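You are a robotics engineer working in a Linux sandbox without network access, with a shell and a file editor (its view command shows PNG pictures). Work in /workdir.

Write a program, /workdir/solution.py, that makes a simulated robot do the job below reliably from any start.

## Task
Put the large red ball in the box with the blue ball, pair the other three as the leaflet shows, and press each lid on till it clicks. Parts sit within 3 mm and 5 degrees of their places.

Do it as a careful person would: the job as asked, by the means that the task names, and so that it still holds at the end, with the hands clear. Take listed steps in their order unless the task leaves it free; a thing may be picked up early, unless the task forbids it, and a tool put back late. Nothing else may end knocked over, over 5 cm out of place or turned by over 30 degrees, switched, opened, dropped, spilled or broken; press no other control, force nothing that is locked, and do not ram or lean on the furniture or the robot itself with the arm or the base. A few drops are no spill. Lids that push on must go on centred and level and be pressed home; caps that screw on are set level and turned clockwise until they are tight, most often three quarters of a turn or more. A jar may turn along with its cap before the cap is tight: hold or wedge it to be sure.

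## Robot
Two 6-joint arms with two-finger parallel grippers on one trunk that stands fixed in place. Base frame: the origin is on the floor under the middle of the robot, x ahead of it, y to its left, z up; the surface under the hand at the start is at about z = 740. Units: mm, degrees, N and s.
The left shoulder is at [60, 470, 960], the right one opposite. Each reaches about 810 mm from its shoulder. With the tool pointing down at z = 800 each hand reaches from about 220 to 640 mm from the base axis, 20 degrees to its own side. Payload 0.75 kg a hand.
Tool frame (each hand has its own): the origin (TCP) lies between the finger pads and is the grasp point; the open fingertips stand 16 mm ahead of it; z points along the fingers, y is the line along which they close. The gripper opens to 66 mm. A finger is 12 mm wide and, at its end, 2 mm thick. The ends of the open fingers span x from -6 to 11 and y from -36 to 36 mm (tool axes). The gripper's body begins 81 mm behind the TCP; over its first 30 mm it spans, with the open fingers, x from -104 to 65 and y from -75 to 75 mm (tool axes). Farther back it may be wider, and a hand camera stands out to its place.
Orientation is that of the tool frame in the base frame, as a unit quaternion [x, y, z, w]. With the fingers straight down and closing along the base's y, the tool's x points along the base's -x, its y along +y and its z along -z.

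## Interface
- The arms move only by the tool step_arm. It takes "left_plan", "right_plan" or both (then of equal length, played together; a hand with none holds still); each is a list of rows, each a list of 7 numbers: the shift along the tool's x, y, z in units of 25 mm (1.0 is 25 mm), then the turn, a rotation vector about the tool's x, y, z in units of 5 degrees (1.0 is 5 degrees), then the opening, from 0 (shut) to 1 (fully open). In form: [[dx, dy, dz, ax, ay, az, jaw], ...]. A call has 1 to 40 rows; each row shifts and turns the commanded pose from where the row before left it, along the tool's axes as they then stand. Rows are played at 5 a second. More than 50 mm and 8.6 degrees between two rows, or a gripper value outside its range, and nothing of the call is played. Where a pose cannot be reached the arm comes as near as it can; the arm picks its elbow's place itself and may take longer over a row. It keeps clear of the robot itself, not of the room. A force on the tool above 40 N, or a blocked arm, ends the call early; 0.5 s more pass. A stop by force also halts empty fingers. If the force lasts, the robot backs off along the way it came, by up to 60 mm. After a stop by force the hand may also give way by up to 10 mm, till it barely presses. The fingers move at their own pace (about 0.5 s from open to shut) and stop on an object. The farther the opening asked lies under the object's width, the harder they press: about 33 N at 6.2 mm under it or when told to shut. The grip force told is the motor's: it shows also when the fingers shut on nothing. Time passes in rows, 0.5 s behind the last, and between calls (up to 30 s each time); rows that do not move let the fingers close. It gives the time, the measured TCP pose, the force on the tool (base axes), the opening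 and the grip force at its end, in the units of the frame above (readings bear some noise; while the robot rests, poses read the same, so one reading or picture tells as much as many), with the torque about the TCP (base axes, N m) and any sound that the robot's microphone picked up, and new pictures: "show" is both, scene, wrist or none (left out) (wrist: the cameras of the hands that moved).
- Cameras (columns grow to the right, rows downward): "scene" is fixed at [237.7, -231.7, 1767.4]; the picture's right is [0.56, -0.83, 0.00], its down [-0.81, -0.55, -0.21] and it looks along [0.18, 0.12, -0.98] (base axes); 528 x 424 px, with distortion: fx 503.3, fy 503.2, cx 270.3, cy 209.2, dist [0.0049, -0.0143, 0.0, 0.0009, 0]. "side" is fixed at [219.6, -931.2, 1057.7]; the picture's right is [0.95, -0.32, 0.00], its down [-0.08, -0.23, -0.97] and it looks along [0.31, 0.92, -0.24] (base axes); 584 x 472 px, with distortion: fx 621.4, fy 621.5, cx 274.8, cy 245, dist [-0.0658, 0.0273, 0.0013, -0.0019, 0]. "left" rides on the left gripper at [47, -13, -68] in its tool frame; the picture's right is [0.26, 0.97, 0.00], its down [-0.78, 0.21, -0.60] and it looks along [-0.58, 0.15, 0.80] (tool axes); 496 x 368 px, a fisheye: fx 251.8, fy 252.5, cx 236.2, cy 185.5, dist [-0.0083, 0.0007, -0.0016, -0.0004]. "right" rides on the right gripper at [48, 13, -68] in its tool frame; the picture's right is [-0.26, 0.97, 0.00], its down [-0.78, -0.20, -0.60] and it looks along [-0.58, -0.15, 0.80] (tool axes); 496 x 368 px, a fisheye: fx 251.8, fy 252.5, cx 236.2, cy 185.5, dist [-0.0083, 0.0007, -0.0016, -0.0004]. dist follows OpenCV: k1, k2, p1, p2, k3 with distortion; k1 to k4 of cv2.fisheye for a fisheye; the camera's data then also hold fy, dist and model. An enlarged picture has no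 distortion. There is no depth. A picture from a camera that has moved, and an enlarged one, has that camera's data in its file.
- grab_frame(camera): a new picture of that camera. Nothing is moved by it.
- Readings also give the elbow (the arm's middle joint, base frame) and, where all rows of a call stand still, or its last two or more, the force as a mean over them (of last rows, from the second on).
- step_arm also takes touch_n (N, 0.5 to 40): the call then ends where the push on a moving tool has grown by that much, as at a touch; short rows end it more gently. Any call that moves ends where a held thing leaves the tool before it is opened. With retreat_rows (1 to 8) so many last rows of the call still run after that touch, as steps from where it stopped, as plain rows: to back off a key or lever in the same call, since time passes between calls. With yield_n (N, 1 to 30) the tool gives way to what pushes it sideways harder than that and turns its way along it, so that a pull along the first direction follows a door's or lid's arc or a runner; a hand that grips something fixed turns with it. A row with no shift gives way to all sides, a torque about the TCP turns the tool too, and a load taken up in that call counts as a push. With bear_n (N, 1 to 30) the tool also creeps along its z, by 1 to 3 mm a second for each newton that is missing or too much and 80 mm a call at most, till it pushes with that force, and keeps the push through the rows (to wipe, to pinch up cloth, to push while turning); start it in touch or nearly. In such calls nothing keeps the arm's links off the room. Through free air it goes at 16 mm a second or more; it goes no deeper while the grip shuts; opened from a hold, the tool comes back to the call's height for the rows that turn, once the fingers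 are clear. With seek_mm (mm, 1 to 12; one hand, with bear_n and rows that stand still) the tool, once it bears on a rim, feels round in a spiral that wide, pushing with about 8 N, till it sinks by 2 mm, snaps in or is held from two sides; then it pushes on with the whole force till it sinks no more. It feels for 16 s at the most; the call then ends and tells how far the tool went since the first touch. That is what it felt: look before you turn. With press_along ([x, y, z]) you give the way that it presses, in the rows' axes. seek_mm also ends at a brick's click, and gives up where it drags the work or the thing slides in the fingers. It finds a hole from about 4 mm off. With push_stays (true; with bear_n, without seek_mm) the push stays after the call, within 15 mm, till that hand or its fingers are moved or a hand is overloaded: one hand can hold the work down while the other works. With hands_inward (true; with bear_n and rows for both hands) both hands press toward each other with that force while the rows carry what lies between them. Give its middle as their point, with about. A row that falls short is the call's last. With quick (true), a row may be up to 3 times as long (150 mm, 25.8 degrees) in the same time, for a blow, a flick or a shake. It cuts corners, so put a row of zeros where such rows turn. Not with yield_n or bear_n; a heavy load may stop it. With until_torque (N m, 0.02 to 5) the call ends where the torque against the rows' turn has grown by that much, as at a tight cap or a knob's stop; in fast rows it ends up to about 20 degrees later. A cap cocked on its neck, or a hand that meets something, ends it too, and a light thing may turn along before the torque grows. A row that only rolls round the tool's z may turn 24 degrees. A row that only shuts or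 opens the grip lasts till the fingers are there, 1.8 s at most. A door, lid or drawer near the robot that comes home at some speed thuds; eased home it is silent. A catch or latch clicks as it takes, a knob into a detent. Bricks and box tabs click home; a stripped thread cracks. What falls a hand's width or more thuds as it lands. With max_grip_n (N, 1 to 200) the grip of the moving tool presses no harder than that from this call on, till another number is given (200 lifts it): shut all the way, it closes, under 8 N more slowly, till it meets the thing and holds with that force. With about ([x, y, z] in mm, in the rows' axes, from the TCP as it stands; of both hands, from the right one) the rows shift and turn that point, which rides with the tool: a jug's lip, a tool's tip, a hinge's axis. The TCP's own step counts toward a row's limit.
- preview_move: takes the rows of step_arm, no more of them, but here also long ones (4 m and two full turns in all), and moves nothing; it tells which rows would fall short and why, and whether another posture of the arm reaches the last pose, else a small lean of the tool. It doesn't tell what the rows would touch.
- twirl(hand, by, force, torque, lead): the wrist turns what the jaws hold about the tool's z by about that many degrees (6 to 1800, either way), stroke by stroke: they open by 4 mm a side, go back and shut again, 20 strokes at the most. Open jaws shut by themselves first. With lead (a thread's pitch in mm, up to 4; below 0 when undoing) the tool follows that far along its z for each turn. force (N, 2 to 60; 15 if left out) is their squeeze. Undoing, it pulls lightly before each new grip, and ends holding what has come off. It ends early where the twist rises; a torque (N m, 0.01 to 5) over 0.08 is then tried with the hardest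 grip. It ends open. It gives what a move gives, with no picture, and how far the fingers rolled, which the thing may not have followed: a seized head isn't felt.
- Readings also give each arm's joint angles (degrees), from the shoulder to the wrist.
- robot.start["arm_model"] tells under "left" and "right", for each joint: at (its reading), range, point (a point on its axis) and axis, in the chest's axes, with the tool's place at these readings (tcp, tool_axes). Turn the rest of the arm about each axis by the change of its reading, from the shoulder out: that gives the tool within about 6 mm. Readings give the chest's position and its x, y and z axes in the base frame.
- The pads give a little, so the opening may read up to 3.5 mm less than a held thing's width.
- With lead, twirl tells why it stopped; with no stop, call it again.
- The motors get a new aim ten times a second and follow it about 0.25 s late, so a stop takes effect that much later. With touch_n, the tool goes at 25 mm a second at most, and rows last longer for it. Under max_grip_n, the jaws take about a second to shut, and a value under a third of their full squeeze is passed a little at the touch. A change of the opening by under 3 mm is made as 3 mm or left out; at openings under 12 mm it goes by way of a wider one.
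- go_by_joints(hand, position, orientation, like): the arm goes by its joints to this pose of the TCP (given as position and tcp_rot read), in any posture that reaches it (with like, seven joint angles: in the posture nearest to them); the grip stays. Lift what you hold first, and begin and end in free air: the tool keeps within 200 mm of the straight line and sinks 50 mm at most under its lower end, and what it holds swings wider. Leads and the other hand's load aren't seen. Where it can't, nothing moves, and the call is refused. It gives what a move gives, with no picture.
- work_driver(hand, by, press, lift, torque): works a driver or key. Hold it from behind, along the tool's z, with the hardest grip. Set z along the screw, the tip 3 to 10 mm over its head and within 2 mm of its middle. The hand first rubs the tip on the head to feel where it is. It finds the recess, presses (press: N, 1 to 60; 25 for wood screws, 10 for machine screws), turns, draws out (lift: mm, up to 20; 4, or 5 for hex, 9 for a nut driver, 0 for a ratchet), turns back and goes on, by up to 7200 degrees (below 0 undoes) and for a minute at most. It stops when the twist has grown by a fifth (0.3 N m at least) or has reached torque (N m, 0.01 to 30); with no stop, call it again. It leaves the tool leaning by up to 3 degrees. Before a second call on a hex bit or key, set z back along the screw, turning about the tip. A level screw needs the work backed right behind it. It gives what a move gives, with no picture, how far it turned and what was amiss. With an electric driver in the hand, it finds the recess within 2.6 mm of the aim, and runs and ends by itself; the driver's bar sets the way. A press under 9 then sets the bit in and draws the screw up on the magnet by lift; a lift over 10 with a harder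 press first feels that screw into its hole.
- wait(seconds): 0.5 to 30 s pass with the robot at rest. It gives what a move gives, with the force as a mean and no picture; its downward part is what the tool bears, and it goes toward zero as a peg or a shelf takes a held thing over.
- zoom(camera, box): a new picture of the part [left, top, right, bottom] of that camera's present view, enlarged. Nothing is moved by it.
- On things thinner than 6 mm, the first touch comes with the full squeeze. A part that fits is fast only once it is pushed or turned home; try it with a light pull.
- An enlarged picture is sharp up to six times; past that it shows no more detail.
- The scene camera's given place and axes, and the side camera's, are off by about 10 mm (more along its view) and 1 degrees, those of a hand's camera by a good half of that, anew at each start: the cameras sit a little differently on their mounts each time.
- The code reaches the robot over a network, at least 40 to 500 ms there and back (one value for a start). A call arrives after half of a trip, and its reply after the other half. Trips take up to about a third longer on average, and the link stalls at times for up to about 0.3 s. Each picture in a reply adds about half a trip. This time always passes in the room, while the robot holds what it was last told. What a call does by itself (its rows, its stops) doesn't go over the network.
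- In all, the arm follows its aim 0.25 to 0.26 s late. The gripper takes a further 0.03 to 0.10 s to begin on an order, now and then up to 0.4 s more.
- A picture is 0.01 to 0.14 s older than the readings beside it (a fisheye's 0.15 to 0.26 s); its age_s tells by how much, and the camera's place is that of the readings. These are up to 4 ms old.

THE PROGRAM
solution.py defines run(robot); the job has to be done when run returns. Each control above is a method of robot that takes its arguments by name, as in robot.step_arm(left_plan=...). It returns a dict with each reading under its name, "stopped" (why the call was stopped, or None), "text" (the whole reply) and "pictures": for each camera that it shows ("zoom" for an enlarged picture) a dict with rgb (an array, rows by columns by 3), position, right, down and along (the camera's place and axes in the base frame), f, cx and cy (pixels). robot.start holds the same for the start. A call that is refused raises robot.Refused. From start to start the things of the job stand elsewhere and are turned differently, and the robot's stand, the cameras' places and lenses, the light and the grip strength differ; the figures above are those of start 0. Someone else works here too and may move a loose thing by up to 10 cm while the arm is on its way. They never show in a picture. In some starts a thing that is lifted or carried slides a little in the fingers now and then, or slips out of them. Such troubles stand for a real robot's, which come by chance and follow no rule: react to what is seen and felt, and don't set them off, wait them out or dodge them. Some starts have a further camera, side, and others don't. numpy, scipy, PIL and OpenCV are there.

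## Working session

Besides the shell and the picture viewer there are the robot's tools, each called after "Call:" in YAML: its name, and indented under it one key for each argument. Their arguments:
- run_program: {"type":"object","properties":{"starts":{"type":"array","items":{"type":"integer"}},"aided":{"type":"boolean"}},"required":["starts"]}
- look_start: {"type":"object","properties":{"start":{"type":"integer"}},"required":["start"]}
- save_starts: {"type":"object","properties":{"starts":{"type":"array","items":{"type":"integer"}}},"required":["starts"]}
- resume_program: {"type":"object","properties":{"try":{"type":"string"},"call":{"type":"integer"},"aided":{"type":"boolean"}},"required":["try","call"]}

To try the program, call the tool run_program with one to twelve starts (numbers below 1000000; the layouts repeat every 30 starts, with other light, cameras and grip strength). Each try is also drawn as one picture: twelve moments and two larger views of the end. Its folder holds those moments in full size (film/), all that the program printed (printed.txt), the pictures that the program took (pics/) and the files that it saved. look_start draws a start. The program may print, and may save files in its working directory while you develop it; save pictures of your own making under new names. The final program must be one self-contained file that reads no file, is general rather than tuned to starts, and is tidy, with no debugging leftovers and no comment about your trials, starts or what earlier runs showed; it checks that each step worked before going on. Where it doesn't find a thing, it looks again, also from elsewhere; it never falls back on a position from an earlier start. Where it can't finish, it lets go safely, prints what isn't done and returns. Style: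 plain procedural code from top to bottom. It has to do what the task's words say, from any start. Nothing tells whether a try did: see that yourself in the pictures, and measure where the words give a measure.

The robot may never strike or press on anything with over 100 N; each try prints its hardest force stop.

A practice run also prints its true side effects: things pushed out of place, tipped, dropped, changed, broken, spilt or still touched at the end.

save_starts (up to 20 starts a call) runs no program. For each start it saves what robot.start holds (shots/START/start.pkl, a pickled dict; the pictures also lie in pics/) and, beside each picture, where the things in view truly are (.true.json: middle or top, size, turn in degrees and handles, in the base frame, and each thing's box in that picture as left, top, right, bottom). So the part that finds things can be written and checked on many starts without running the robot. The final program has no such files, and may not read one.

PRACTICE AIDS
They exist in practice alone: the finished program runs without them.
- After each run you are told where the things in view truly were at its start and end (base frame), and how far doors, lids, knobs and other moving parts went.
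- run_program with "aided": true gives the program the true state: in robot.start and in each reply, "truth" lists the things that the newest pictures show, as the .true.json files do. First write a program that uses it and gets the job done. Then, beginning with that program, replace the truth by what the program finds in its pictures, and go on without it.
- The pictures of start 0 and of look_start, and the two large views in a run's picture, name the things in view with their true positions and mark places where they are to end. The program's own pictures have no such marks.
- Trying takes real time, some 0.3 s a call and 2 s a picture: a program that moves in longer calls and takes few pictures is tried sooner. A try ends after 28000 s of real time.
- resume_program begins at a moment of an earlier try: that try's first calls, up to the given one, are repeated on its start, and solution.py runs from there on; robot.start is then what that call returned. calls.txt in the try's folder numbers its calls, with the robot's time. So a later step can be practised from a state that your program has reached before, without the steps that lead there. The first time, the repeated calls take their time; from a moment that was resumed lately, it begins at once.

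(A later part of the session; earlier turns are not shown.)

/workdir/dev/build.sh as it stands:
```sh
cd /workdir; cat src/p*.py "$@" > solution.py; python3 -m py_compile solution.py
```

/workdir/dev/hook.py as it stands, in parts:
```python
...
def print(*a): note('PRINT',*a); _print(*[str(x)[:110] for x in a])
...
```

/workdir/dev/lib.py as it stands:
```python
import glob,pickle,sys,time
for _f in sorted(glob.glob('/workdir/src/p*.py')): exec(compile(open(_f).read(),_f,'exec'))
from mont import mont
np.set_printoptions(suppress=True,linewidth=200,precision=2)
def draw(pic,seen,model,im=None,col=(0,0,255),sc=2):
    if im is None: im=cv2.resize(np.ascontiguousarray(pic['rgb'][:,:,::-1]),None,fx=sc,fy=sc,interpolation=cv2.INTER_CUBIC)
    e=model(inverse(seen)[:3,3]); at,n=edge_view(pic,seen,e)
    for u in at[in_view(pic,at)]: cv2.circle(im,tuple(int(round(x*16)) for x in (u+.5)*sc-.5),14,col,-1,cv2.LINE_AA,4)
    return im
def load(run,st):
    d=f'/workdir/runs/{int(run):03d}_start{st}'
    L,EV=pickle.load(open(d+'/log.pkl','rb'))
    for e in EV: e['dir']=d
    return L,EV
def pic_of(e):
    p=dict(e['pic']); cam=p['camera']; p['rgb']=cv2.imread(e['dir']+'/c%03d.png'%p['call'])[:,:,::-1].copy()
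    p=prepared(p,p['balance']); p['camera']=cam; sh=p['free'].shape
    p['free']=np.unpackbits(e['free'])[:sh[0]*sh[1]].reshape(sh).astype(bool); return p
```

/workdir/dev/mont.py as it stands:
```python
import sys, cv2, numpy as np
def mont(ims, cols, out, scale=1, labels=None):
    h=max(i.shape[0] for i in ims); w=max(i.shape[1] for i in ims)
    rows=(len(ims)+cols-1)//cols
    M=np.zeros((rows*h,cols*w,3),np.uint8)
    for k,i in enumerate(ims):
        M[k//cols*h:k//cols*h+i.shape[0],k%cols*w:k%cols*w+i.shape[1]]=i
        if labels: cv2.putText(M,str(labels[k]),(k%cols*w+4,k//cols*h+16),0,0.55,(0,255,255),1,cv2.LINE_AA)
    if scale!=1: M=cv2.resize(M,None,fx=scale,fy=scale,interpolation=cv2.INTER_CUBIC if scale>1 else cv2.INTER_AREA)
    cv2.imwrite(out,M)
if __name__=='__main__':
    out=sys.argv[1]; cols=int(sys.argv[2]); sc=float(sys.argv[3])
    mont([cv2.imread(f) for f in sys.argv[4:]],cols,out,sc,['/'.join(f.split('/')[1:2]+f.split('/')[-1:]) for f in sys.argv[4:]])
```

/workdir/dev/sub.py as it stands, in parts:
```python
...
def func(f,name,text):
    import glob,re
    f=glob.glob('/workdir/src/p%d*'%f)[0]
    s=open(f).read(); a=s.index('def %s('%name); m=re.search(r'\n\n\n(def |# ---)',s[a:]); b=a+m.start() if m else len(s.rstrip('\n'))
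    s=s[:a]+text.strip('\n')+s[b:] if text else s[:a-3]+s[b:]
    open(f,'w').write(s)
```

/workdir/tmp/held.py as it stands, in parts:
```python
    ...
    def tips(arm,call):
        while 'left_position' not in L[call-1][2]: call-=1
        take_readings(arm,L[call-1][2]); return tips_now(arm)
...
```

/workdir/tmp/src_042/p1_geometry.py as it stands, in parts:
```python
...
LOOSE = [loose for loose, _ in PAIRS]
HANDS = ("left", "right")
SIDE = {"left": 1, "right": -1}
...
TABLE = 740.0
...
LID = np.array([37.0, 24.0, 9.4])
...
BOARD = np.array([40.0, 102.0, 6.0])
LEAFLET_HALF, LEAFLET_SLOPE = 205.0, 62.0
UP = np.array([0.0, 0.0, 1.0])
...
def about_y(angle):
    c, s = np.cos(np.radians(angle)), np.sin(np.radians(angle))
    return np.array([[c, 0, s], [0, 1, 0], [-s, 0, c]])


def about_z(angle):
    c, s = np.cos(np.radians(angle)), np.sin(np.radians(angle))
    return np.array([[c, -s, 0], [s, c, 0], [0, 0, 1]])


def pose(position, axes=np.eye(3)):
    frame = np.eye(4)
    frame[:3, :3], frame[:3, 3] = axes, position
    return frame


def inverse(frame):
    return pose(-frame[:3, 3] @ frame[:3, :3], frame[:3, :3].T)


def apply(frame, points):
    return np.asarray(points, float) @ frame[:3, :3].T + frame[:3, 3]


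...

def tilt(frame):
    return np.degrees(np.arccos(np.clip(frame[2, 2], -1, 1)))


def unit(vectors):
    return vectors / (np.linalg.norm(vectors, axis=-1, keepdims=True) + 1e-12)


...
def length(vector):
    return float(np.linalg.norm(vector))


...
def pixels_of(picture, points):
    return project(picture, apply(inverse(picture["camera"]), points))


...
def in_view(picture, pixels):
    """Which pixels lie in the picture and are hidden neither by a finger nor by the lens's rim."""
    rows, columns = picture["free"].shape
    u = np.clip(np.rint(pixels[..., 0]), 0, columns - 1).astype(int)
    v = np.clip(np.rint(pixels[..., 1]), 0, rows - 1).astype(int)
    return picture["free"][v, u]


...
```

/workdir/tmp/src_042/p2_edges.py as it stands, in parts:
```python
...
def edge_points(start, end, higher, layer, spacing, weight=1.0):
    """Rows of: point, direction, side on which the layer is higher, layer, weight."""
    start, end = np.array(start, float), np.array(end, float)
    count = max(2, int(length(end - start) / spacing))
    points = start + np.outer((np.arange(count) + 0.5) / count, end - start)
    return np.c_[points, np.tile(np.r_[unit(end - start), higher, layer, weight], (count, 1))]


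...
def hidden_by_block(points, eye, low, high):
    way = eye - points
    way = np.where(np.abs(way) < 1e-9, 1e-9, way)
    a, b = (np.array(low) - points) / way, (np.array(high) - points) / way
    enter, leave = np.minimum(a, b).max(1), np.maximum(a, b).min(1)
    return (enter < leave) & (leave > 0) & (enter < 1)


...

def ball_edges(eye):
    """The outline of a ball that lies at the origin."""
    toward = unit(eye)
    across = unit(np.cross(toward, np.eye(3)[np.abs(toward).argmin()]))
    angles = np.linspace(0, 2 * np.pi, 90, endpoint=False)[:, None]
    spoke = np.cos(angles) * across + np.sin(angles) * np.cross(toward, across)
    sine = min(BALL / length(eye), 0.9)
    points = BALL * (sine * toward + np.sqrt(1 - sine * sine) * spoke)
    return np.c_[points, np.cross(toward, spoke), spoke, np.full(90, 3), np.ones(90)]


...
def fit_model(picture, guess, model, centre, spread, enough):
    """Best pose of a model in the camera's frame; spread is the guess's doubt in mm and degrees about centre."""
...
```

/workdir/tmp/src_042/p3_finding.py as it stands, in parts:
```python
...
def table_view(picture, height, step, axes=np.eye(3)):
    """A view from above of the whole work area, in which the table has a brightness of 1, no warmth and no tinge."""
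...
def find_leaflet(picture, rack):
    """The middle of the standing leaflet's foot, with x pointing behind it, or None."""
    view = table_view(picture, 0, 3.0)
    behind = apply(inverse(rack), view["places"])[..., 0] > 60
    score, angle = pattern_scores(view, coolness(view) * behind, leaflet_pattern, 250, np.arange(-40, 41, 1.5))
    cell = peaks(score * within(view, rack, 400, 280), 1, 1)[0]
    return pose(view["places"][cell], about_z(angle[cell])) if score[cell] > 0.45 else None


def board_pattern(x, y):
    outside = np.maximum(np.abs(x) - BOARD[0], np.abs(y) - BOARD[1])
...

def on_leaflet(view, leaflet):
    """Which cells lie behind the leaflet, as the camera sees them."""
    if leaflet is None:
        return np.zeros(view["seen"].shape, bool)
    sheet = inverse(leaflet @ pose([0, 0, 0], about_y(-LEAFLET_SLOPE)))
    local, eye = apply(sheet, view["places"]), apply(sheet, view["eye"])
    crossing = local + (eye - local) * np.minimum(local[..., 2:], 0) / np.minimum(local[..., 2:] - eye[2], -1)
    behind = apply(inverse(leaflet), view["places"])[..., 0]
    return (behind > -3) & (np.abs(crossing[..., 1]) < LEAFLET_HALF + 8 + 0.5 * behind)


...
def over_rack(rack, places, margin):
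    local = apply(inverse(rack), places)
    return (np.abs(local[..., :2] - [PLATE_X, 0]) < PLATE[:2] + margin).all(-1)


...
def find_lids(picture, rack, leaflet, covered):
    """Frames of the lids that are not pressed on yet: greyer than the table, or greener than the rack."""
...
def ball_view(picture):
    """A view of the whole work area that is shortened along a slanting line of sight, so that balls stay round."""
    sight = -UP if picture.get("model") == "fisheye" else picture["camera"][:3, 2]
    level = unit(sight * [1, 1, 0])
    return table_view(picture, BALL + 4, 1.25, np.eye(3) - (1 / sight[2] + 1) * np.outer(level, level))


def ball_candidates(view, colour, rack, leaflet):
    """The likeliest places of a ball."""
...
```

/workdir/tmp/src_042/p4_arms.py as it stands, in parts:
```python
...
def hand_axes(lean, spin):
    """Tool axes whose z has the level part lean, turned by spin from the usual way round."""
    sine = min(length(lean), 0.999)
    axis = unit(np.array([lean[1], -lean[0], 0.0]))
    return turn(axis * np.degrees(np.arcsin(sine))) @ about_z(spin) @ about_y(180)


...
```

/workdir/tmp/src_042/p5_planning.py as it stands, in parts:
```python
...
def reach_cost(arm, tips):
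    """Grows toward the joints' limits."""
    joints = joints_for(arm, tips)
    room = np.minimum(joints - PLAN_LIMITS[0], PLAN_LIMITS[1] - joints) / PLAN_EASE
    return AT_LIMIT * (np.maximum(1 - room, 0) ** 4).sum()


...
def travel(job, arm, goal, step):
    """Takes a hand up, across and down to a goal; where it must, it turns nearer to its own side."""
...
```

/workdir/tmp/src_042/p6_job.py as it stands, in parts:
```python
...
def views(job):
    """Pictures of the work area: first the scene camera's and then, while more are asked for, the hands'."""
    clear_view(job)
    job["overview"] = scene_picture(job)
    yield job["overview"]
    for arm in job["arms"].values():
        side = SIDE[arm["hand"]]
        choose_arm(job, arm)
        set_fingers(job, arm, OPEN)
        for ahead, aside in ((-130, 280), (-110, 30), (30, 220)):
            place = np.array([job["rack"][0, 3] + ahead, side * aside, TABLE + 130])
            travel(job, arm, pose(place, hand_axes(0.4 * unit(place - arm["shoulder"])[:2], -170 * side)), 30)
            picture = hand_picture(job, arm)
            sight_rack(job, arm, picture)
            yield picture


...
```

```bash
cd /workdir && python3 - <<'E'
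import sys; sys.path.insert(0,'dev'); from sub import *
sub(1,'LEAFLET_HALF, LEAFLET_SLOPE = 205.0, 62.0','LEAFLET_HALF, LEAFLET_DEPTH, LEAFLET_SLOPE = 212.0, 320.0, 60.0')
sub(1,'''def tilt(frame):
    return np.degrees(np.arccos(np.clip(frame[2, 2], -1, 1)))


''','')
sub(2,'''def ball_edges(eye):''','''def leaflet_edges():
    """The foot of the standing leaflet and the lower part of its sides."""
    across, rise = np.array([0, LEAFLET_HALF, 0]), about_y(-LEAFLET_SLOPE) @ [200, 0, 0]
    sides = [edge_points(corner, corner + rise, unit(corner), 1, 3) for corner in (-across, across)]
    return np.vstack([edge_points(-across, across, (-1, 0, 0), 1, 4), *sides])


def ball_edges(eye):''')
sub(3,'''    return pose(view["places"][cell], about_z(angle[cell])) if score[cell] > 0.45 else None


def board''','''    if score[cell] < 0.45:
        return None
    guess = inverse(picture["camera"]) @ pose(view["places"][cell], about_z(angle[cell]))
    fit = fit_model(picture, guess, lambda eye: leaflet_edges(), (0, 0, 0), (3, 10, 0.1, 0.1, 0.1, 1), 0.8)
    return picture["camera"] @ fit["seen"]


def board''')
func(3,'on_leaflet','''def on_leaflet(view, leaflet):
    """Which cells are hidden from the camera by the leaflet, which stands like a tent."""
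    if leaflet is None:
        return np.zeros(view["seen"].shape, bool)
    front, back = about_y(-LEAFLET_SLOPE)[:, 2], about_y(LEAFLET_SLOPE)[:, 2]
    off_faces = pose([0, 0, -LEAFLET_DEPTH * back[0]], [front, (0, 1, 0), back]) @ inverse(leaflet)
    hidden = hidden_by_block(apply(off_faces, view["places"].reshape(-1, 3)), apply(off_faces, view["eye"]),
                             (-500, -LEAFLET_HALF - 5, -500), (4, LEAFLET_HALF + 5, 10))
    return hidden.reshape(view["seen"].shape)
''')
E
cat > tmp/l4.py <<'E'
import sys; sys.path.insert(0,'/workdir/dev')
exec(open('/workdir/dev/lib.py').read())
D=pickle.load(open('tmp/scenes.pkl','rb')); ims=[];lab=[]
for name,E in D:
    if name[9:] not in '534 11 18 157 90 307 71 514 67 37 30 122 217 240 57 96'.split() or name[:3]=='034': continue
    e=E[0][0]; p=pic_of(e); lf=find_leaflet(p,e['rack']); v=table_view(p,LID[2],2.0)
    im=np.uint8(np.clip(v['rgb'][:,:,::-1]*170,0,255)*v['seen'][...,None]).copy(); m=np.uint8(on_leaflet(v,lf))
    cv2.drawContours(im,cv2.findContours(m,cv2.RETR_LIST,cv2.CHAIN_APPROX_NONE)[0],-1,(0,0,255),1); ims.append(im[::-1,::-1][:300,40:-40]); lab.append(name)
mont(ims,4,'tmp/m.png',0.8,lab)
E
python3 tmp/l4.py
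```

```text
(no output)
```

View /workdir/tmp/m.png

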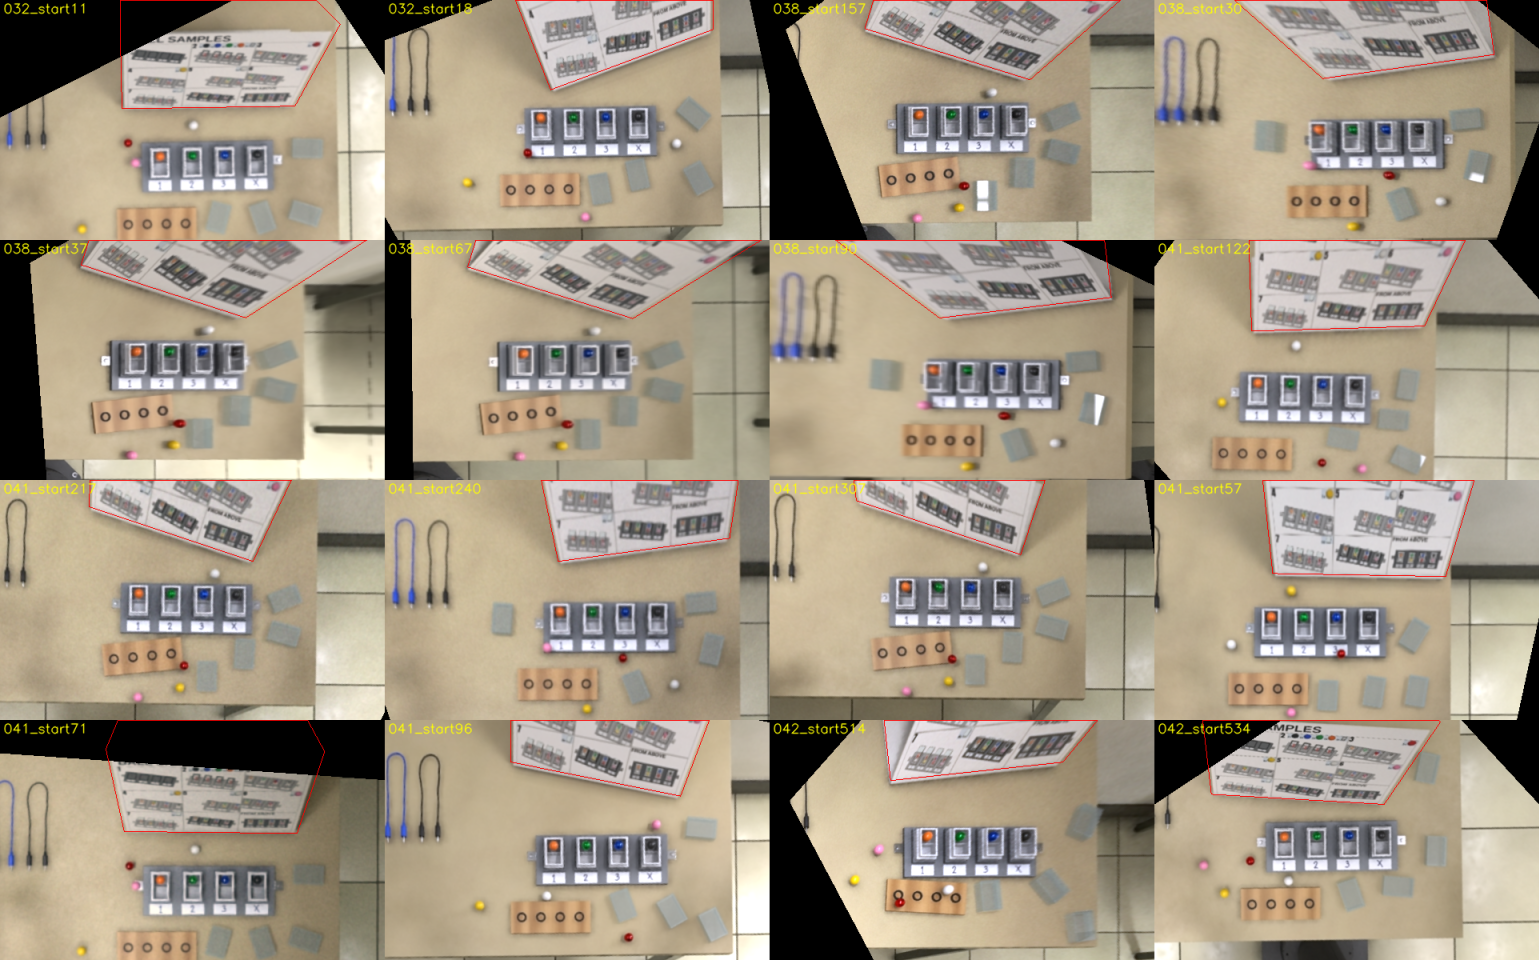

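```bash
cd /workdir && cat > dev/evs.py <<'E'
# lid and ball finders on the runs' clear scene pictures, against the truth
import sys; sys.path.insert(0,'/workdir/dev')
exec(open('/workdir/dev/lib.py').read())
cv2.setNumThreads(1)
D=pickle.load(open('/workdir/tmp/scenes.pkl','rb'))
def one(k):
    name,E=D[k]; lf=find_leaflet(pic_of(E[0][0]),E[0][0]['rack']); out=[]; seen=set(); n=0
    for e,tr in E:
        key=len(e['covered'])
        if key in seen: continue
        seen.add(key); p=pic_of(e); R=e['rack']
        bx=np.array([t['centre'] for t in tr if t['name']=='sample box']); T=R@inverse(pose([*bx.mean(0)[:2],TABLE]))
        true=[apply(T,t['centre']) for t in tr if t['name']=='box lid' and t['centre'][2]<752]; n+=len(true)
        every=np.array([apply(T,t['centre']) for t in tr if t['name']=='box lid'])
        lids=find_lids(p,R,lf,e['covered'])
        out+=[('miss',key,*t[:2].round().tolist()) for t in true if all(length(t-l[:3,3])>15 for l in lids)]
        out+=[('false',key,*l[:3,3].round().tolist()) for l in lids if np.linalg.norm(every-l[:3,3],axis=1).min()>15]
        if key==0:
            B=np.array([apply(T,t['centre']) for t in tr if t['name']=='large ball' and t['centre'][2]<762]); v=ball_view(p)
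            for c in LOOSE:
                cs=ball_candidates(v,c,R,lf); ok=[i for i,x in enumerate(cs) if np.linalg.norm((B-x)[:,:2],axis=1).min()<14]
                if not ok or ok[0]: out.append((c,ok))
    return name,n,out,lf is None
if __name__=='__main__':
    from multiprocessing import Pool
    with Pool(2) as P: R=P.map(one,range(len(D)),1)
    for r in R:
        if r[2] or r[3]: print(*r)
    print(sum(r[1] for r in R))
E
time python3 dev/evs.py
```

```text
034_start37 9 [('miss', 0, 357.0, 62.0), ('miss', 0, 414.0, -31.0), ('miss', 0, 464.0, -128.0), ('miss', 0, 552.0, -130.0), ('false', 0, 554.0, -211.0, 749.0), ('false', 0, 463.0, -210.0, 749.0), ('false', 0, 357.0, -18.0, 749.0), ('red', []), ('yellow', []), ('white', []), ('pink', []), ('miss', 1, 414.0, -31.0), ('miss', 1, 464.0, -128.0), ('miss', 1, 552.0, -130.0), ('false', 1, 553.0, -211.0, 749.0), ('false', 1, 463.0, -210.0, 749.0), ('miss', 2, 414.0, -31.0), ('miss', 2, 552.0, -130.0), ('false', 2, 554.0, -211.0, 749.0)] False
038_start157 10 [('white', [1])] False
038_start30 10 [('white', [2])] False
038_start37 10 [('white', []), ('miss', 2, 414.0, -109.0)] False
042_start514 10 [('miss', 0, 584.0, -304.0), ('miss', 1, 584.0, -304.0), ('miss', 2, 584.0, -304.0), ('miss', 3, 584.0, -304.0)] False
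650
real	3m34.967s
user	6m51.242s
sys	0m4.509s
```

```bash
cd /workdir && cat > tmp/cov.py <<'E'
import sys,json; sys.path.insert(0,'/workdir/dev')
exec(open('/workdir/dev/lib.py').read())
L,EV=load(42,534); job=pickle.load(open(EV[0]['dir']+'/job.pkl','rb'))
pics={h:pic_of([e for e in EV if e['kind']=='lids' and e['pic']['name']==h][0]) for h in HANDS}
# things of all layouts, with the rack's place
TH=[]
for s in range(30):
    T=[t for k in (0,30,60,90) for t in json.load(open(f'shots/{s+k}/pics/000_scene.true.json'))['things']]
    bx=np.array([t['centre'] for t in T if t['name']=='sample box']); r=np.array([bx[:,0].mean(),(bx[:,1].min()+bx[:,1].max())/2])
    P=np.unique(np.round(np.array([t['centre'] for t in T if t['centre'][2]<762 and t['name']!='sample box'])/4)*4,axis=0); TH.append((r,P))
rng=np.random.default_rng(0)
TH=[(r,np.vstack([P]+[P+np.c_[rng.normal(size=(len(P),2))*35,0*P[:,0]] for _ in range(4)])) for r,P in TH]
ring=np.array([[0,0,0]]+[[28*np.cos(a),28*np.sin(a),0] for a in np.arange(8)*np.pi/4])
def cover(view):
    ahead,aside,lean,spin,h=view; out=[]; worst=0
    for r,P in TH:
        ok=np.zeros(len(P),bool)
        for arm in job['arms'].values():
            side=SIDE[arm['hand']]; place=np.array([r[0]+ahead,side*aside,TABLE+h]); tips=pose(place,hand_axes(lean*unit(place-arm['shoulder'])[:2],spin*side))
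            worst=max(worst,reach_cost(arm,tips)); p=dict(pics[arm['hand']],camera=tips@arm['mount']); Q=P[:,None]+ring
            ok|=(in_view(p,pixels_of(p,Q))&(unit(p['camera'][:3,3]-Q)[...,2]>0.62)).all(1)
        out.append(ok)
    return np.concatenate(out),worst
old=[cover((a,b,.4,-170,130)) for a,b in((-130,280),(-110,30),(30,220))]; print('old',np.any([o[0] for o in old],0).mean(),[round(o[1],1) for o in old])
import itertools
C={}
for v in itertools.product((-150,-90,-30,30),(30,110,190,270),(0.4,0.6),(-170,0),(130,180)):
    c,w=cover(v)
    if w<2: C[v]=c
got=np.zeros(len(c),int)
for k in range(6):
    v=max(C,key=lambda v:(C[v]*0.15**got).sum()); got+=C[v]; print(v,(got>0).mean().round(3),(got>1).mean().round(3)); C.pop(v)
E
python3 tmp/cov.py
```

```text
old 0.7418032786885246 [np.float64(0.1), 0, 0]
(-30, 270, 0.6, -170, 180) 0.629 0.0
(-30, 190, 0.4, -170, 180) 0.821 0.375
(-150, 270, 0.4, 0, 180) 0.916 0.531
(30, 270, 0.6, -170, 180) 0.952 0.682
(-150, 190, 0.4, -170, 180) 0.978 0.821
(-90, 270, 0.4, 0, 180) 0.986 0.884
```

```bash
cd /workdir && python3 - <<'E'
s=open('tmp/cov.py').read()
s=s[:s.index('got=np.zeros')].replace('(130,180)','(180,)').replace('(30,110,190,270)','(70,130,190,250,310)')+'''
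K=list(C); A=np.array([C[k] for k in K]); best=[]
for trial in range(30):
    S=list(rng.choice(len(K),4))
    for it in range(12):
        j=it%4; rest=A[[x for i,x in enumerate(S) if i!=j]].any(0); S[j]=(A|rest).sum(1).argmax()
    best.append((round(float(A[S].any(0).mean()),3),tuple(sorted(K[x] for x in S))))
for b in sorted(set(best))[-4:]: print(b)
'''
open('tmp/cov.py','w').write(s)
E
python3 tmp/cov.py
```

```text
old 0.7418032786885246 [np.float64(0.1), 0, 0]
(0.985, ((-150, 310, 0.4, 0, 180), (-90, 190, 0.4, -170, 180), (30, 190, 0.4, -170, 180), (30, 310, 0.4, -170, 180)))
(0.985, ((-150, 310, 0.4, 0, 180), (-30, 130, 0.4, -170, 180), (-30, 250, 0.4, -170, 180), (30, 310, 0.4, -170, 180)))
(0.985, ((-150, 310, 0.4, 0, 180), (-30, 130, 0.4, -170, 180), (-30, 310, 0.6, -170, 180), (30, 310, 0.6, -170, 180)))
(0.989, ((-150, 190, 0.4, -170, 180), (-150, 310, 0.4, 0, 180), (-30, 190, 0.6, -170, 180), (30, 310, 0.4, -170, 180)))
```

```bash
cd /workdir && python3 - <<'E'
import sys; sys.path.insert(0,'dev'); from sub import *
sub(6,'''        for ahead, aside in ((-130, 280), (-110, 30), (30, 220)):
            place = np.array([job["rack"][0, 3] + ahead, side * aside, TABLE + 130])
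            travel(job, arm, pose(place, hand_axes(0.4 * unit(place - arm["shoulder"])[:2], -170 * side)), 30)''','''        for ahead, aside, spin in ((-150, 310, 0), (-90, 190, -170), (30, 190, -170), (30, 310, -170)):
            place = np.array([job["rack"][0, 3] + ahead, side * aside, TABLE + 180])
            travel(job, arm, pose(place, hand_axes(0.4 * unit(place - arm["shoulder"])[:2], spin * side)), 30)''')
E
cat > dev/fault3.py <<'E'


# ---- development only: the scene camera overlooks a lid and two balls, to practise the hands' search
_fl=find_lids
def find_lids(picture,rack,leaflet,covered):
    r=_fl(picture,rack,leaflet,covered)
    return r[1:] if picture['name']=='scene' and r and not over_rack(rack,r[0][:3,3],0) and _tb.extract_stack()[-2].name=='seek_lids' else r
_bc=ball_candidates
def ball_candidates(view,colour,rack,leaflet):
    hide=view['eye'][2]>1200 and colour in('yellow','white') and 'places +=' in _tb.extract_stack()[-2].line
    return [] if hide else _bc(view,colour,rack,leaflet)
E
sh dev/build.sh dev/hook.py dev/fault3.py
```

```text
(no output)
```

Call:
run_program:
  starts: [534,553,555,557,544]
  aided: true

```text
start 534: the program ran to its end; ended at 1180 s after 420 calls; force stops 0; side effects: none; picture: runs/043_start534/film.png
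truly, at the start (base frame, mm): sample box middle [535.0, 180.0, 759.0], turned -90.0 degrees; large ball middle [552.0, 180.0, 763.0], turned -90.0 degrees; sample box middle [535.0, 100.0, 759.0], turned -90.0 degrees; large ball middle [552.0, 100.0, 763.0], turned -90.0 degrees; sample box middle [535.0, 20.0, 759.0], turned -90.0 degrees; large ball middle [552.0, 20.0, 763.0], turned -90.0 degrees; sample box middle [535.0, -60.0, 759.0], turned -90.0 degrees; large ball middle [552.0, -60.0, 763.0], turned -90.0 degrees; large ball middle [439.0, 170.0, 751.0], turned 7.0 degrees; large ball middle [411.0, 330.0, 751.0], turned -80.0 degrees; large ball middle [490.0, 265.0, 751.0], turned 56.0 degrees; large ball middle [481.0, 381.0, 751.0], turned -79.0 degrees; box lid middle [403.0, 15.0, 749.0], turned -72.0 degrees; box lid middle [421.0, -102.0, 749.0], turned -5.0 degrees; box lid middle [715.0, -180.0, 749.0], turned 77.0 degrees; box lid middle [508.0, -198.0, 749.0], turned -93.0 degrees
truly, at the end (base frame, mm): sample box middle [535.0, 180.0, 759.0], turned -90.0 degrees; large ball middle [551.0, 180.0, 763.0], turned -89.0 degrees; sample box middle [535.0, 100.0, 759.0], turned -90.0 degrees; large ball middle [552.0, 100.0, 763.0], turned -90.0 degrees; sample box middle [535.0, 20.0, 759.0], turned -90.0 degrees; large ball middle [551.0, 20.0, 763.0], turned -90.0 degrees; sample box middle [535.0, -60.0, 759.0], turned -90.0 degrees; large ball middle [552.0, -60.0, 763.0], turned -90.0 degrees; large ball middle [518.0, 180.0, 763.0], turned -142.0 degrees; large ball middle [519.0, 100.0, 763.0], turned 128.0 degrees; large ball middle [518.0, 20.0, 763.0], turned -150.0 degrees; large ball middle [518.0, -60.0, 763.0], turned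 70.0 degrees; box lid middle [535.0, 100.0, 772.0], turned -90.0 degrees; box lid middle [535.0, 20.0, 772.0], turned -90.0 degrees; box lid middle [535.0, 180.0, 772.0], turned -90.0 degrees; box lid middle [535.0, -60.0, 772.0], turned -90.0 degrees

start 553: the program ran to its end; ended at 1131 s after 438 calls; force stops 0; side effects: none; picture: runs/043_start553/film.png
truly, at the start (base frame, mm): sample box middle [535.0, 130.0, 759.0], turned -90.0 degrees; large ball middle [552.0, 130.0, 763.0], turned -90.0 degrees; sample box middle [535.0, 50.0, 759.0], turned -90.0 degrees; large ball middle [552.0, 50.0, 763.0], turned -90.0 degrees; sample box middle [535.0, -30.0, 759.0], turned -90.0 degrees; large ball middle [552.0, -30.0, 763.0], turned -90.0 degrees; sample box middle [535.0, -110.0, 759.0], turned -90.0 degrees; large ball middle [552.0, -110.0, 763.0], turned -90.0 degrees; large ball middle [575.0, -244.0, 751.0], turned -149.0 degrees; large ball middle [475.0, 231.0, 751.0], turned -168.0 degrees; large ball middle [357.0, 25.0, 751.0], turned 25.0 degrees; large ball middle [446.0, 38.0, 751.0], turned 103.0 degrees; box lid middle [375.0, -30.0, 749.0], turned -86.0 degrees; box lid middle [351.0, -122.0, 749.0], turned 156.0 degrees; box lid middle [418.0, -224.0, 749.0], turned -4.0 degrees; box lid middle [667.0, -210.0, 749.0], turned -64.0 degrees
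truly, at the end (base frame, mm): sample box middle [535.0, 130.0, 759.0], turned -90.0 degrees; large ball middle [551.0, 130.0, 763.0], turned -90.0 degrees; sample box middle [535.0, 50.0, 759.0], turned -90.0 degrees; large ball middle [551.0, 50.0, 763.0], turned -90.0 degrees; sample box middle [535.0, -30.0, 759.0], turned -90.0 degrees; large ball middle [551.0, -30.0, 763.0], turned -90.0 degrees; sample box middle [535.0, -110.0, 759.0], turned -90.0 degrees; large ball middle [551.0, -110.0, 763.0], turned -90.0 degrees; large ball middle [518.0, 131.0, 763.0], turned 108.0 degrees; large ball middle [519.0, 50.0, 763.0], turned -17.0 degrees; large ball middle [518.0, -29.0, 763.0], turned -38.0 degrees; large ball middle [518.0, -110.0, 763.0], turned 57.0 degrees; box lid middle [535.0, 50.0, 772.0], turned -90.0 degrees; box lid middle [535.0, 130.0, 772.0], turned -90.0 degrees; box lid middle [535.0, -30.0, 772.0], turned 90.0 degrees; box lid middle [535.0, -110.0, 772.0], turned -90.0 degrees

start 555: the program ran to its end; ended at 1539 s after 527 calls; force stops 0; side effects: none; picture: runs/043_start555/film.png
truly, at the start (base frame, mm): sample box middle [535.0, 30.0, 759.0], turned -90.0 degrees; large ball middle [551.0, 30.0, 763.0], turned -90.0 degrees; sample box middle [535.0, -50.0, 759.0], turned -90.0 degrees; large ball middle [552.0, -50.0, 763.0], turned -90.0 degrees; sample box middle [535.0, -130.0, 759.0], turned -90.0 degrees; large ball middle [552.0, -130.0, 763.0], turned -90.0 degrees; sample box middle [535.0, -210.0, 759.0], turned -90.0 degrees; large ball middle [552.0, -210.0, 763.0], turned -90.0 degrees; large ball middle [308.0, -59.0, 751.0], turned 26.0 degrees; large ball middle [478.0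, 229.0, 751.0], turned 56.0 degrees; large ball middle [641.0, 48.0, 751.0], turned 153.0 degrees; large ball middle [652.0, -96.0, 751.0], turned -40.0 degrees; box lid middle [397.0, -118.0, 749.0], turned -76.0 degrees; box lid middle [361.0, -219.0, 749.0], turned 165.0 degrees; box lid middle [453.0, -303.0, 749.0], turned -119.0 degrees; box lid middle [573.0, -335.0, 749.0], turned -131.0 degrees
truly, at the end (base frame, mm): sample box middle [535.0, 30.0, 759.0], turned -90.0 degrees; large ball middle [551.0, 30.0, 763.0], turned -90.0 degrees; sample box middle [535.0, -50.0, 759.0], turned -90.0 degrees; large ball middle [551.0, -50.0, 763.0], turned -90.0 degrees; sample box middle [535.0, -130.0, 759.0], turned -90.0 degrees; large ball middle [552.0, -130.0, 763.0], turned -90.0 degrees; sample box middle [535.0, -210.0, 759.0], turned -90.0 degrees; large ball middle [552.0, -210.0, 763.0], turned -90.0 degrees; large ball middle [519.0, 30.0, 763.0], turned -118.0 degrees; large ball middle [518.0, -50.0, 763.0], turned -148.0 degrees; large ball middle [519.0, -130.0, 763.0], turned -23.0 degrees; large ball middle [519.0, -210.0, 763.0], turned 62.0 degrees; box lid middle [535.0, -130.0, 773.0], turned 90.0 degrees; box lid middle [535.0, -50.0, 772.0], turned -90.0 degrees; box lid middle [535.0, 30.0, 773.0], turned 90.0 degrees; box lid middle [535.0, -210.0, 772.0], turned 90.0 degrees
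Trying again: a lid is not where it was

start 557: the program ran to its end; ended at 1809 s after 786 calls; force stops 0; side effects: none; picture: runs/043_start557/film.png
truly, at the start (base frame, mm): sample box middle [485.0, 80.0, 759.0], turned -90.0 degrees; large ball middle [502.0, 80.0, 763.0], turned -90.0 degrees; sample box middle [485.0, 0.0, 759.0], turned -90.0 degrees; large ball middle [502.0, 0.0, 763.0], turned -90.0 degrees; sample box middle [485.0, -80.0, 759.0], turned -90.0 degrees; large ball middle [502.0, -80.0, 763.0], turned -90.0 degrees; sample box middle [485.0, -160.0, 759.0], turned -90.0 degrees; large ball middle [502.0, -160.0, 763.0], turned -90.0 degrees; large ball middle [591.0, -185.0, 751.0], turned -156.0 degrees; large ball middle [373.0, 221.0, 751.0], turned 133.0 degrees; large ball middle [302.0, 260.0, 751.0], turned 177.0 degrees; large ball middle [565.0, 75.0, 751.0], turned -48.0 degrees; box lid middle [578.0, -30.0, 749.0], turned -159.0 degrees; box lid middle [332.0, -74.0, 749.0], turned 12.0 degrees; box lid middle [379.0, -252.0, 749.0], turned 3.0 degrees; box lid middle [610.0, -321.0, 749.0], turned -110.0 degrees
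truly, at the end (base frame, mm): sample box middle [485.0, 80.0, 759.0], turned -90.0 degrees; large ball middle [502.0, 80.0, 763.0], turned -90.0 degrees; sample box middle [485.0, 0.0, 759.0], turned -90.0 degrees; large ball middle [501.0, 0.0, 763.0], turned -90.0 degrees; sample box middle [485.0, -80.0, 759.0], turned -90.0 degrees; large ball middle [501.0, -80.0, 763.0], turned -90.0 degrees; sample box middle [485.0, -160.0, 759.0], turned -90.0 degrees; large ball middle [501.0, -160.0, 763.0], turned -90.0 degrees; large ball middle [591.0, -185.0, 751.0], turned -156.0 degrees; large ball middle [468.0, 0.0, 763.0], turned -80.0 degrees; large ball middle [467.0, -81.0, 763.0], turned -35.0 degrees; large ball middle [469.0, -160.0, 763.0], turned -61.0 degrees; box lid middle [578.0, -30.0, 749.0], turned -159.0 degrees; box lid middle [485.0, -80.0, 772.0], turned -90.0 degrees; box lid middle [485.0, -160.0, 772.0], turned -90.0 degrees; box lid middle [485.0, 0.0, 772.0], turned -90.0 degrees
Trying again: the white ball is not where it was
Trying again: the white ball is not where it was
Trying again: the white ball is not where it was
Trying again: the white ball is not where it was
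Trying again: the white ball is not where it was
Trying again: the white ball is not where it was
Trying again: the white ball is not where it was
Trying again: the white ball is not where it was
Trying again: the white ball is not where it was
Trying again: the white ball is not where it was
Not done: the white ball and the orange one were not both seen in their places.
Not done: no lid has clicked on the box with the orange ball.

start 544: the program ran to its end; ended at 1173 s after 467 calls; force stops 0; side effects: none; picture: runs/043_start544/film.png
truly, at the start (base frame, mm): sample box middle [535.0, 80.0, 759.0], turned -90.0 degrees; large ball middle [551.0, 80.0, 763.0], turned -90.0 degrees; sample box middle [535.0, 0.0, 759.0], turned -90.0 degrees; large ball middle [552.0, 0.0, 763.0], turned -90.0 degrees; sample box middle [535.0, -80.0, 759.0], turned -90.0 degrees; large ball middle [552.0, -80.0, 763.0], turned -90.0 degrees; sample box middle [535.0, -160.0, 759.0], turned -90.0 degrees; large ball middle [552.0, -160.0, 763.0], turned -90.0 degrees; large ball middle [424.0, 24.0, 757.0], turned -26.0 degrees; large ball middle [452.0, 251.0, 751.0], turned -119.0 degrees; large ball middle [393.0, 143.0, 757.0], turned -180.0 degrees; large ball middle [527.0, 192.0, 751.0], turned -171.0 degrees; box lid middle [411.0, -83.0, 749.0], turned -85.0 degrees; box lid middle [434.0, -236.0, 749.0], turned 130.0 degrees; box lid middle [334.0, -313.0, 749.0], turned 97.0 degrees; box lid middle [594.0, -322.0, 749.0], turned -112.0 degrees
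truly, at the end (base frame, mm): sample box middle [535.0, 81.0, 759.0], turned -90.0 degrees; large ball middle [552.0, 81.0, 763.0], turned -90.0 degrees; sample box middle [535.0, 0.0, 759.0], turned -90.0 degrees; large ball middle [551.0, 0.0, 763.0], turned -90.0 degrees; sample box middle [535.0, -80.0, 759.0], turned -90.0 degrees; large ball middle [551.0, -80.0, 763.0], turned -90.0 degrees; sample box middle [535.0, -160.0, 759.0], turned -90.0 degrees; large ball middle [551.0, -160.0, 763.0], turned -90.0 degrees; large ball middle [518.0, 81.0, 763.0], turned 83.0 degrees; large ball middle [517.0, -1.0, 763.0], turned 33.0 degrees; large ball middle [519.0, -81.0, 763.0], turned 75.0 degrees; large ball middle [519.0, -160.0, 763.0], turned -20.0 degrees; box lid middle [536.0, -160.0, 773.0], turned 90.0 degrees; box lid middle [535.0, 81.0, 772.0], turned -90.0 degrees; box lid middle [534.0, 0.0, 773.0], turned -90.0 degrees; box lid middle [534.0, -80.0, 773.0], turned -90.0 degrees
```

```bash
cd /workdir && wc -l src/* && grep -n "SEEK white\|ball white" runs/043_start557/notes.txt | head -40; cat dev/fault3.py; cat runs/043_start557/printed.txt | head -40
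```

```text
  218 src/p1_geometry.py
  209 src/p2_edges.py
  280 src/p3_finding.py
  379 src/p4_arms.py
  191 src/p5_planning.py
  476 src/p6_job.py
 1753 total
74:[96] ball white 0.00 [476. 81. 763.] [-1.9 -1.1 -0.9]
76:[100] ball white 0.00 [476. 81. 763.] [1.8 -1.6 2.7]
77:[101] ball white 0.00 [428. 102. 755.] [1.4 -0.4 0.2]
78:[102] ball white 0.00 [424. 125. 755.] [0.5 -4.1 3.8]
80:[106] ball white 0.00 [476. 81. 763.] [-1.4 2.3 0.5]
81:[107] ball white 0.00 [431. 100. 755.] [0.9 -0.7 0.5]
82:[108] ball white 0.00 [430. 24. 755.] [4.8 -2.8 2.6]
83:[109] ball white 0.00 [478. 76. 755.] [-1.2 0.2 -1.1]
85:[112] ball white 0.00 [476. 81. 763.] [4.4 -0.1 -1.8]
86:[113] ball white 0.00 [436. 24. 755.] [1.2 -2.4 1.2]
87:[114] ball white 0.00 [432. 69. 755.] [-0.9 0.6 -0.4]
88:[115] ball white 0.00 [435. 100. 755.] [0.7 -0.4 0.9]
90:[118] ball white 0.00 [688. 65. 755.] [5.7 -1.5 4.4]
91:[119] ball white 0.00 [430. 126. 755.] [0.8 0.2 -0.6]
92:[120] ball white 0.00 [682. 49. 755.] [0.1 -4. 4.3]
94:[125] ball white 0.38 [476. 81. 763.] [-1.1 4.3 5.7]
95:[126] ball white 0.00 [429. -146. 755.] [1.5 -1.5 -1.3]
96:[127] ball white 0.00 [479. -222. 755.] [-0.1 1.7 -0.9]
97:[128] ball white 0.00 [428. -101. 755.] [2.1 -0.5 0.6]
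98:[128] SEEK white (([480., 96., 763.]), ([4.1, 15.1, 0. ]))
100:[133] ball white 0.00 [480. 96. 763.] [-7.6 -8. 0.1]
106:[136] ball white 0.00 [476. 81. 763.] [-2. 5.3 -0.7]
108:[140] ball white 0.00 [476. 81. 763.] [2. -0.3 1.8]
109:[141] ball white 0.00 [429. 102. 755.] [0.9 -0.5 0.1]
110:[142] ball white 0.00 [424. 125. 755.] [1.2 -4. 3.9]
112:[146] ball white 0.00 [476. 81. 763.] [-1.3 2. 0.2]
113:[147] ball white 0.00 [432. -9. 755.] [-1.8 0.4 -1.1]
114:[148] ball white 0.00 [431. 100. 755.] [0.8 -0.6 0.4]
115:[149] ball white 0.00 [432. 71. 755.] [-0.6 -0.9 0.5]
117:[152] ball white 0.00 [476. 81. 763.] [4.5 -0.1 -1.4]
118:[153] ball white 0.00 [434. 100. 755.] [-1.3 -0.5 0.8]
119:[154] ball white 0.00 [432. 70. 755.] [-0.6 -0.5 0. ]
120:[155] ball white 0.00 [436. 24. 755.] [-0.8 -2. 1. ]
122:[158] ball white 0.00 [688. 65. 755.] [5.7 -1.3 4.1]
123:[159] ball white 0.00 [430. 126. 755.] [3.9 -5.9 4.6]
124:[160] ball white 0.00 [700. 139. 755.] [-0.2 0. 0.2]
126:[165] ball white 0.38 [476. 81. 763.] [-1.2 4.3 6. ]
127:[166] ball white 0.00 [429. -146. 755.] [1.6 -1.3 -1.3]
128:[167] ball white 0.00 [429. -179. 755.] [0.5 0.8 0.9]
129:[168] ball white 0.00 [478. -222. 755.] [-0.7 3.1 2.1]


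# ---- development only: the scene camera overlooks a lid and two balls, to practise the hands' search
_fl=find_lids
def find_lids(picture,rack,leaflet,covered):
    r=_fl(picture,rack,leaflet,covered)
    return r[1:] if picture['name']=='scene' and r and not over_rack(rack,r[0][:3,3],0) and _tb.extract_stack()[-2].name=='seek_lids' else r
_bc=ball_candidates
def ball_candidates(view,colour,rack,leaflet):
    hide=view['eye'][2]>1200 and colour in('yellow','white') and 'places +=' in _tb.extract_stack()[-2].line
    return [] if hide else _bc(view,colour,rack,leaflet)
Trying again: the white ball is not where it was
Trying again: the white ball is not where it was
Trying again: the white ball is not where it was
Trying again: the white ball is not where it was
Trying again: the white ball is not where it was
Trying again: the white ball is not where it was
Trying again: the white ball is not where it was
Trying again: the white ball is not where it was
Trying again: the white ball is not where it was
Trying again: the white ball is not where it was
Not done: the white ball and the orange one were not both seen in their places.
Not done: no lid has clicked on the box with the orange ball.
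```

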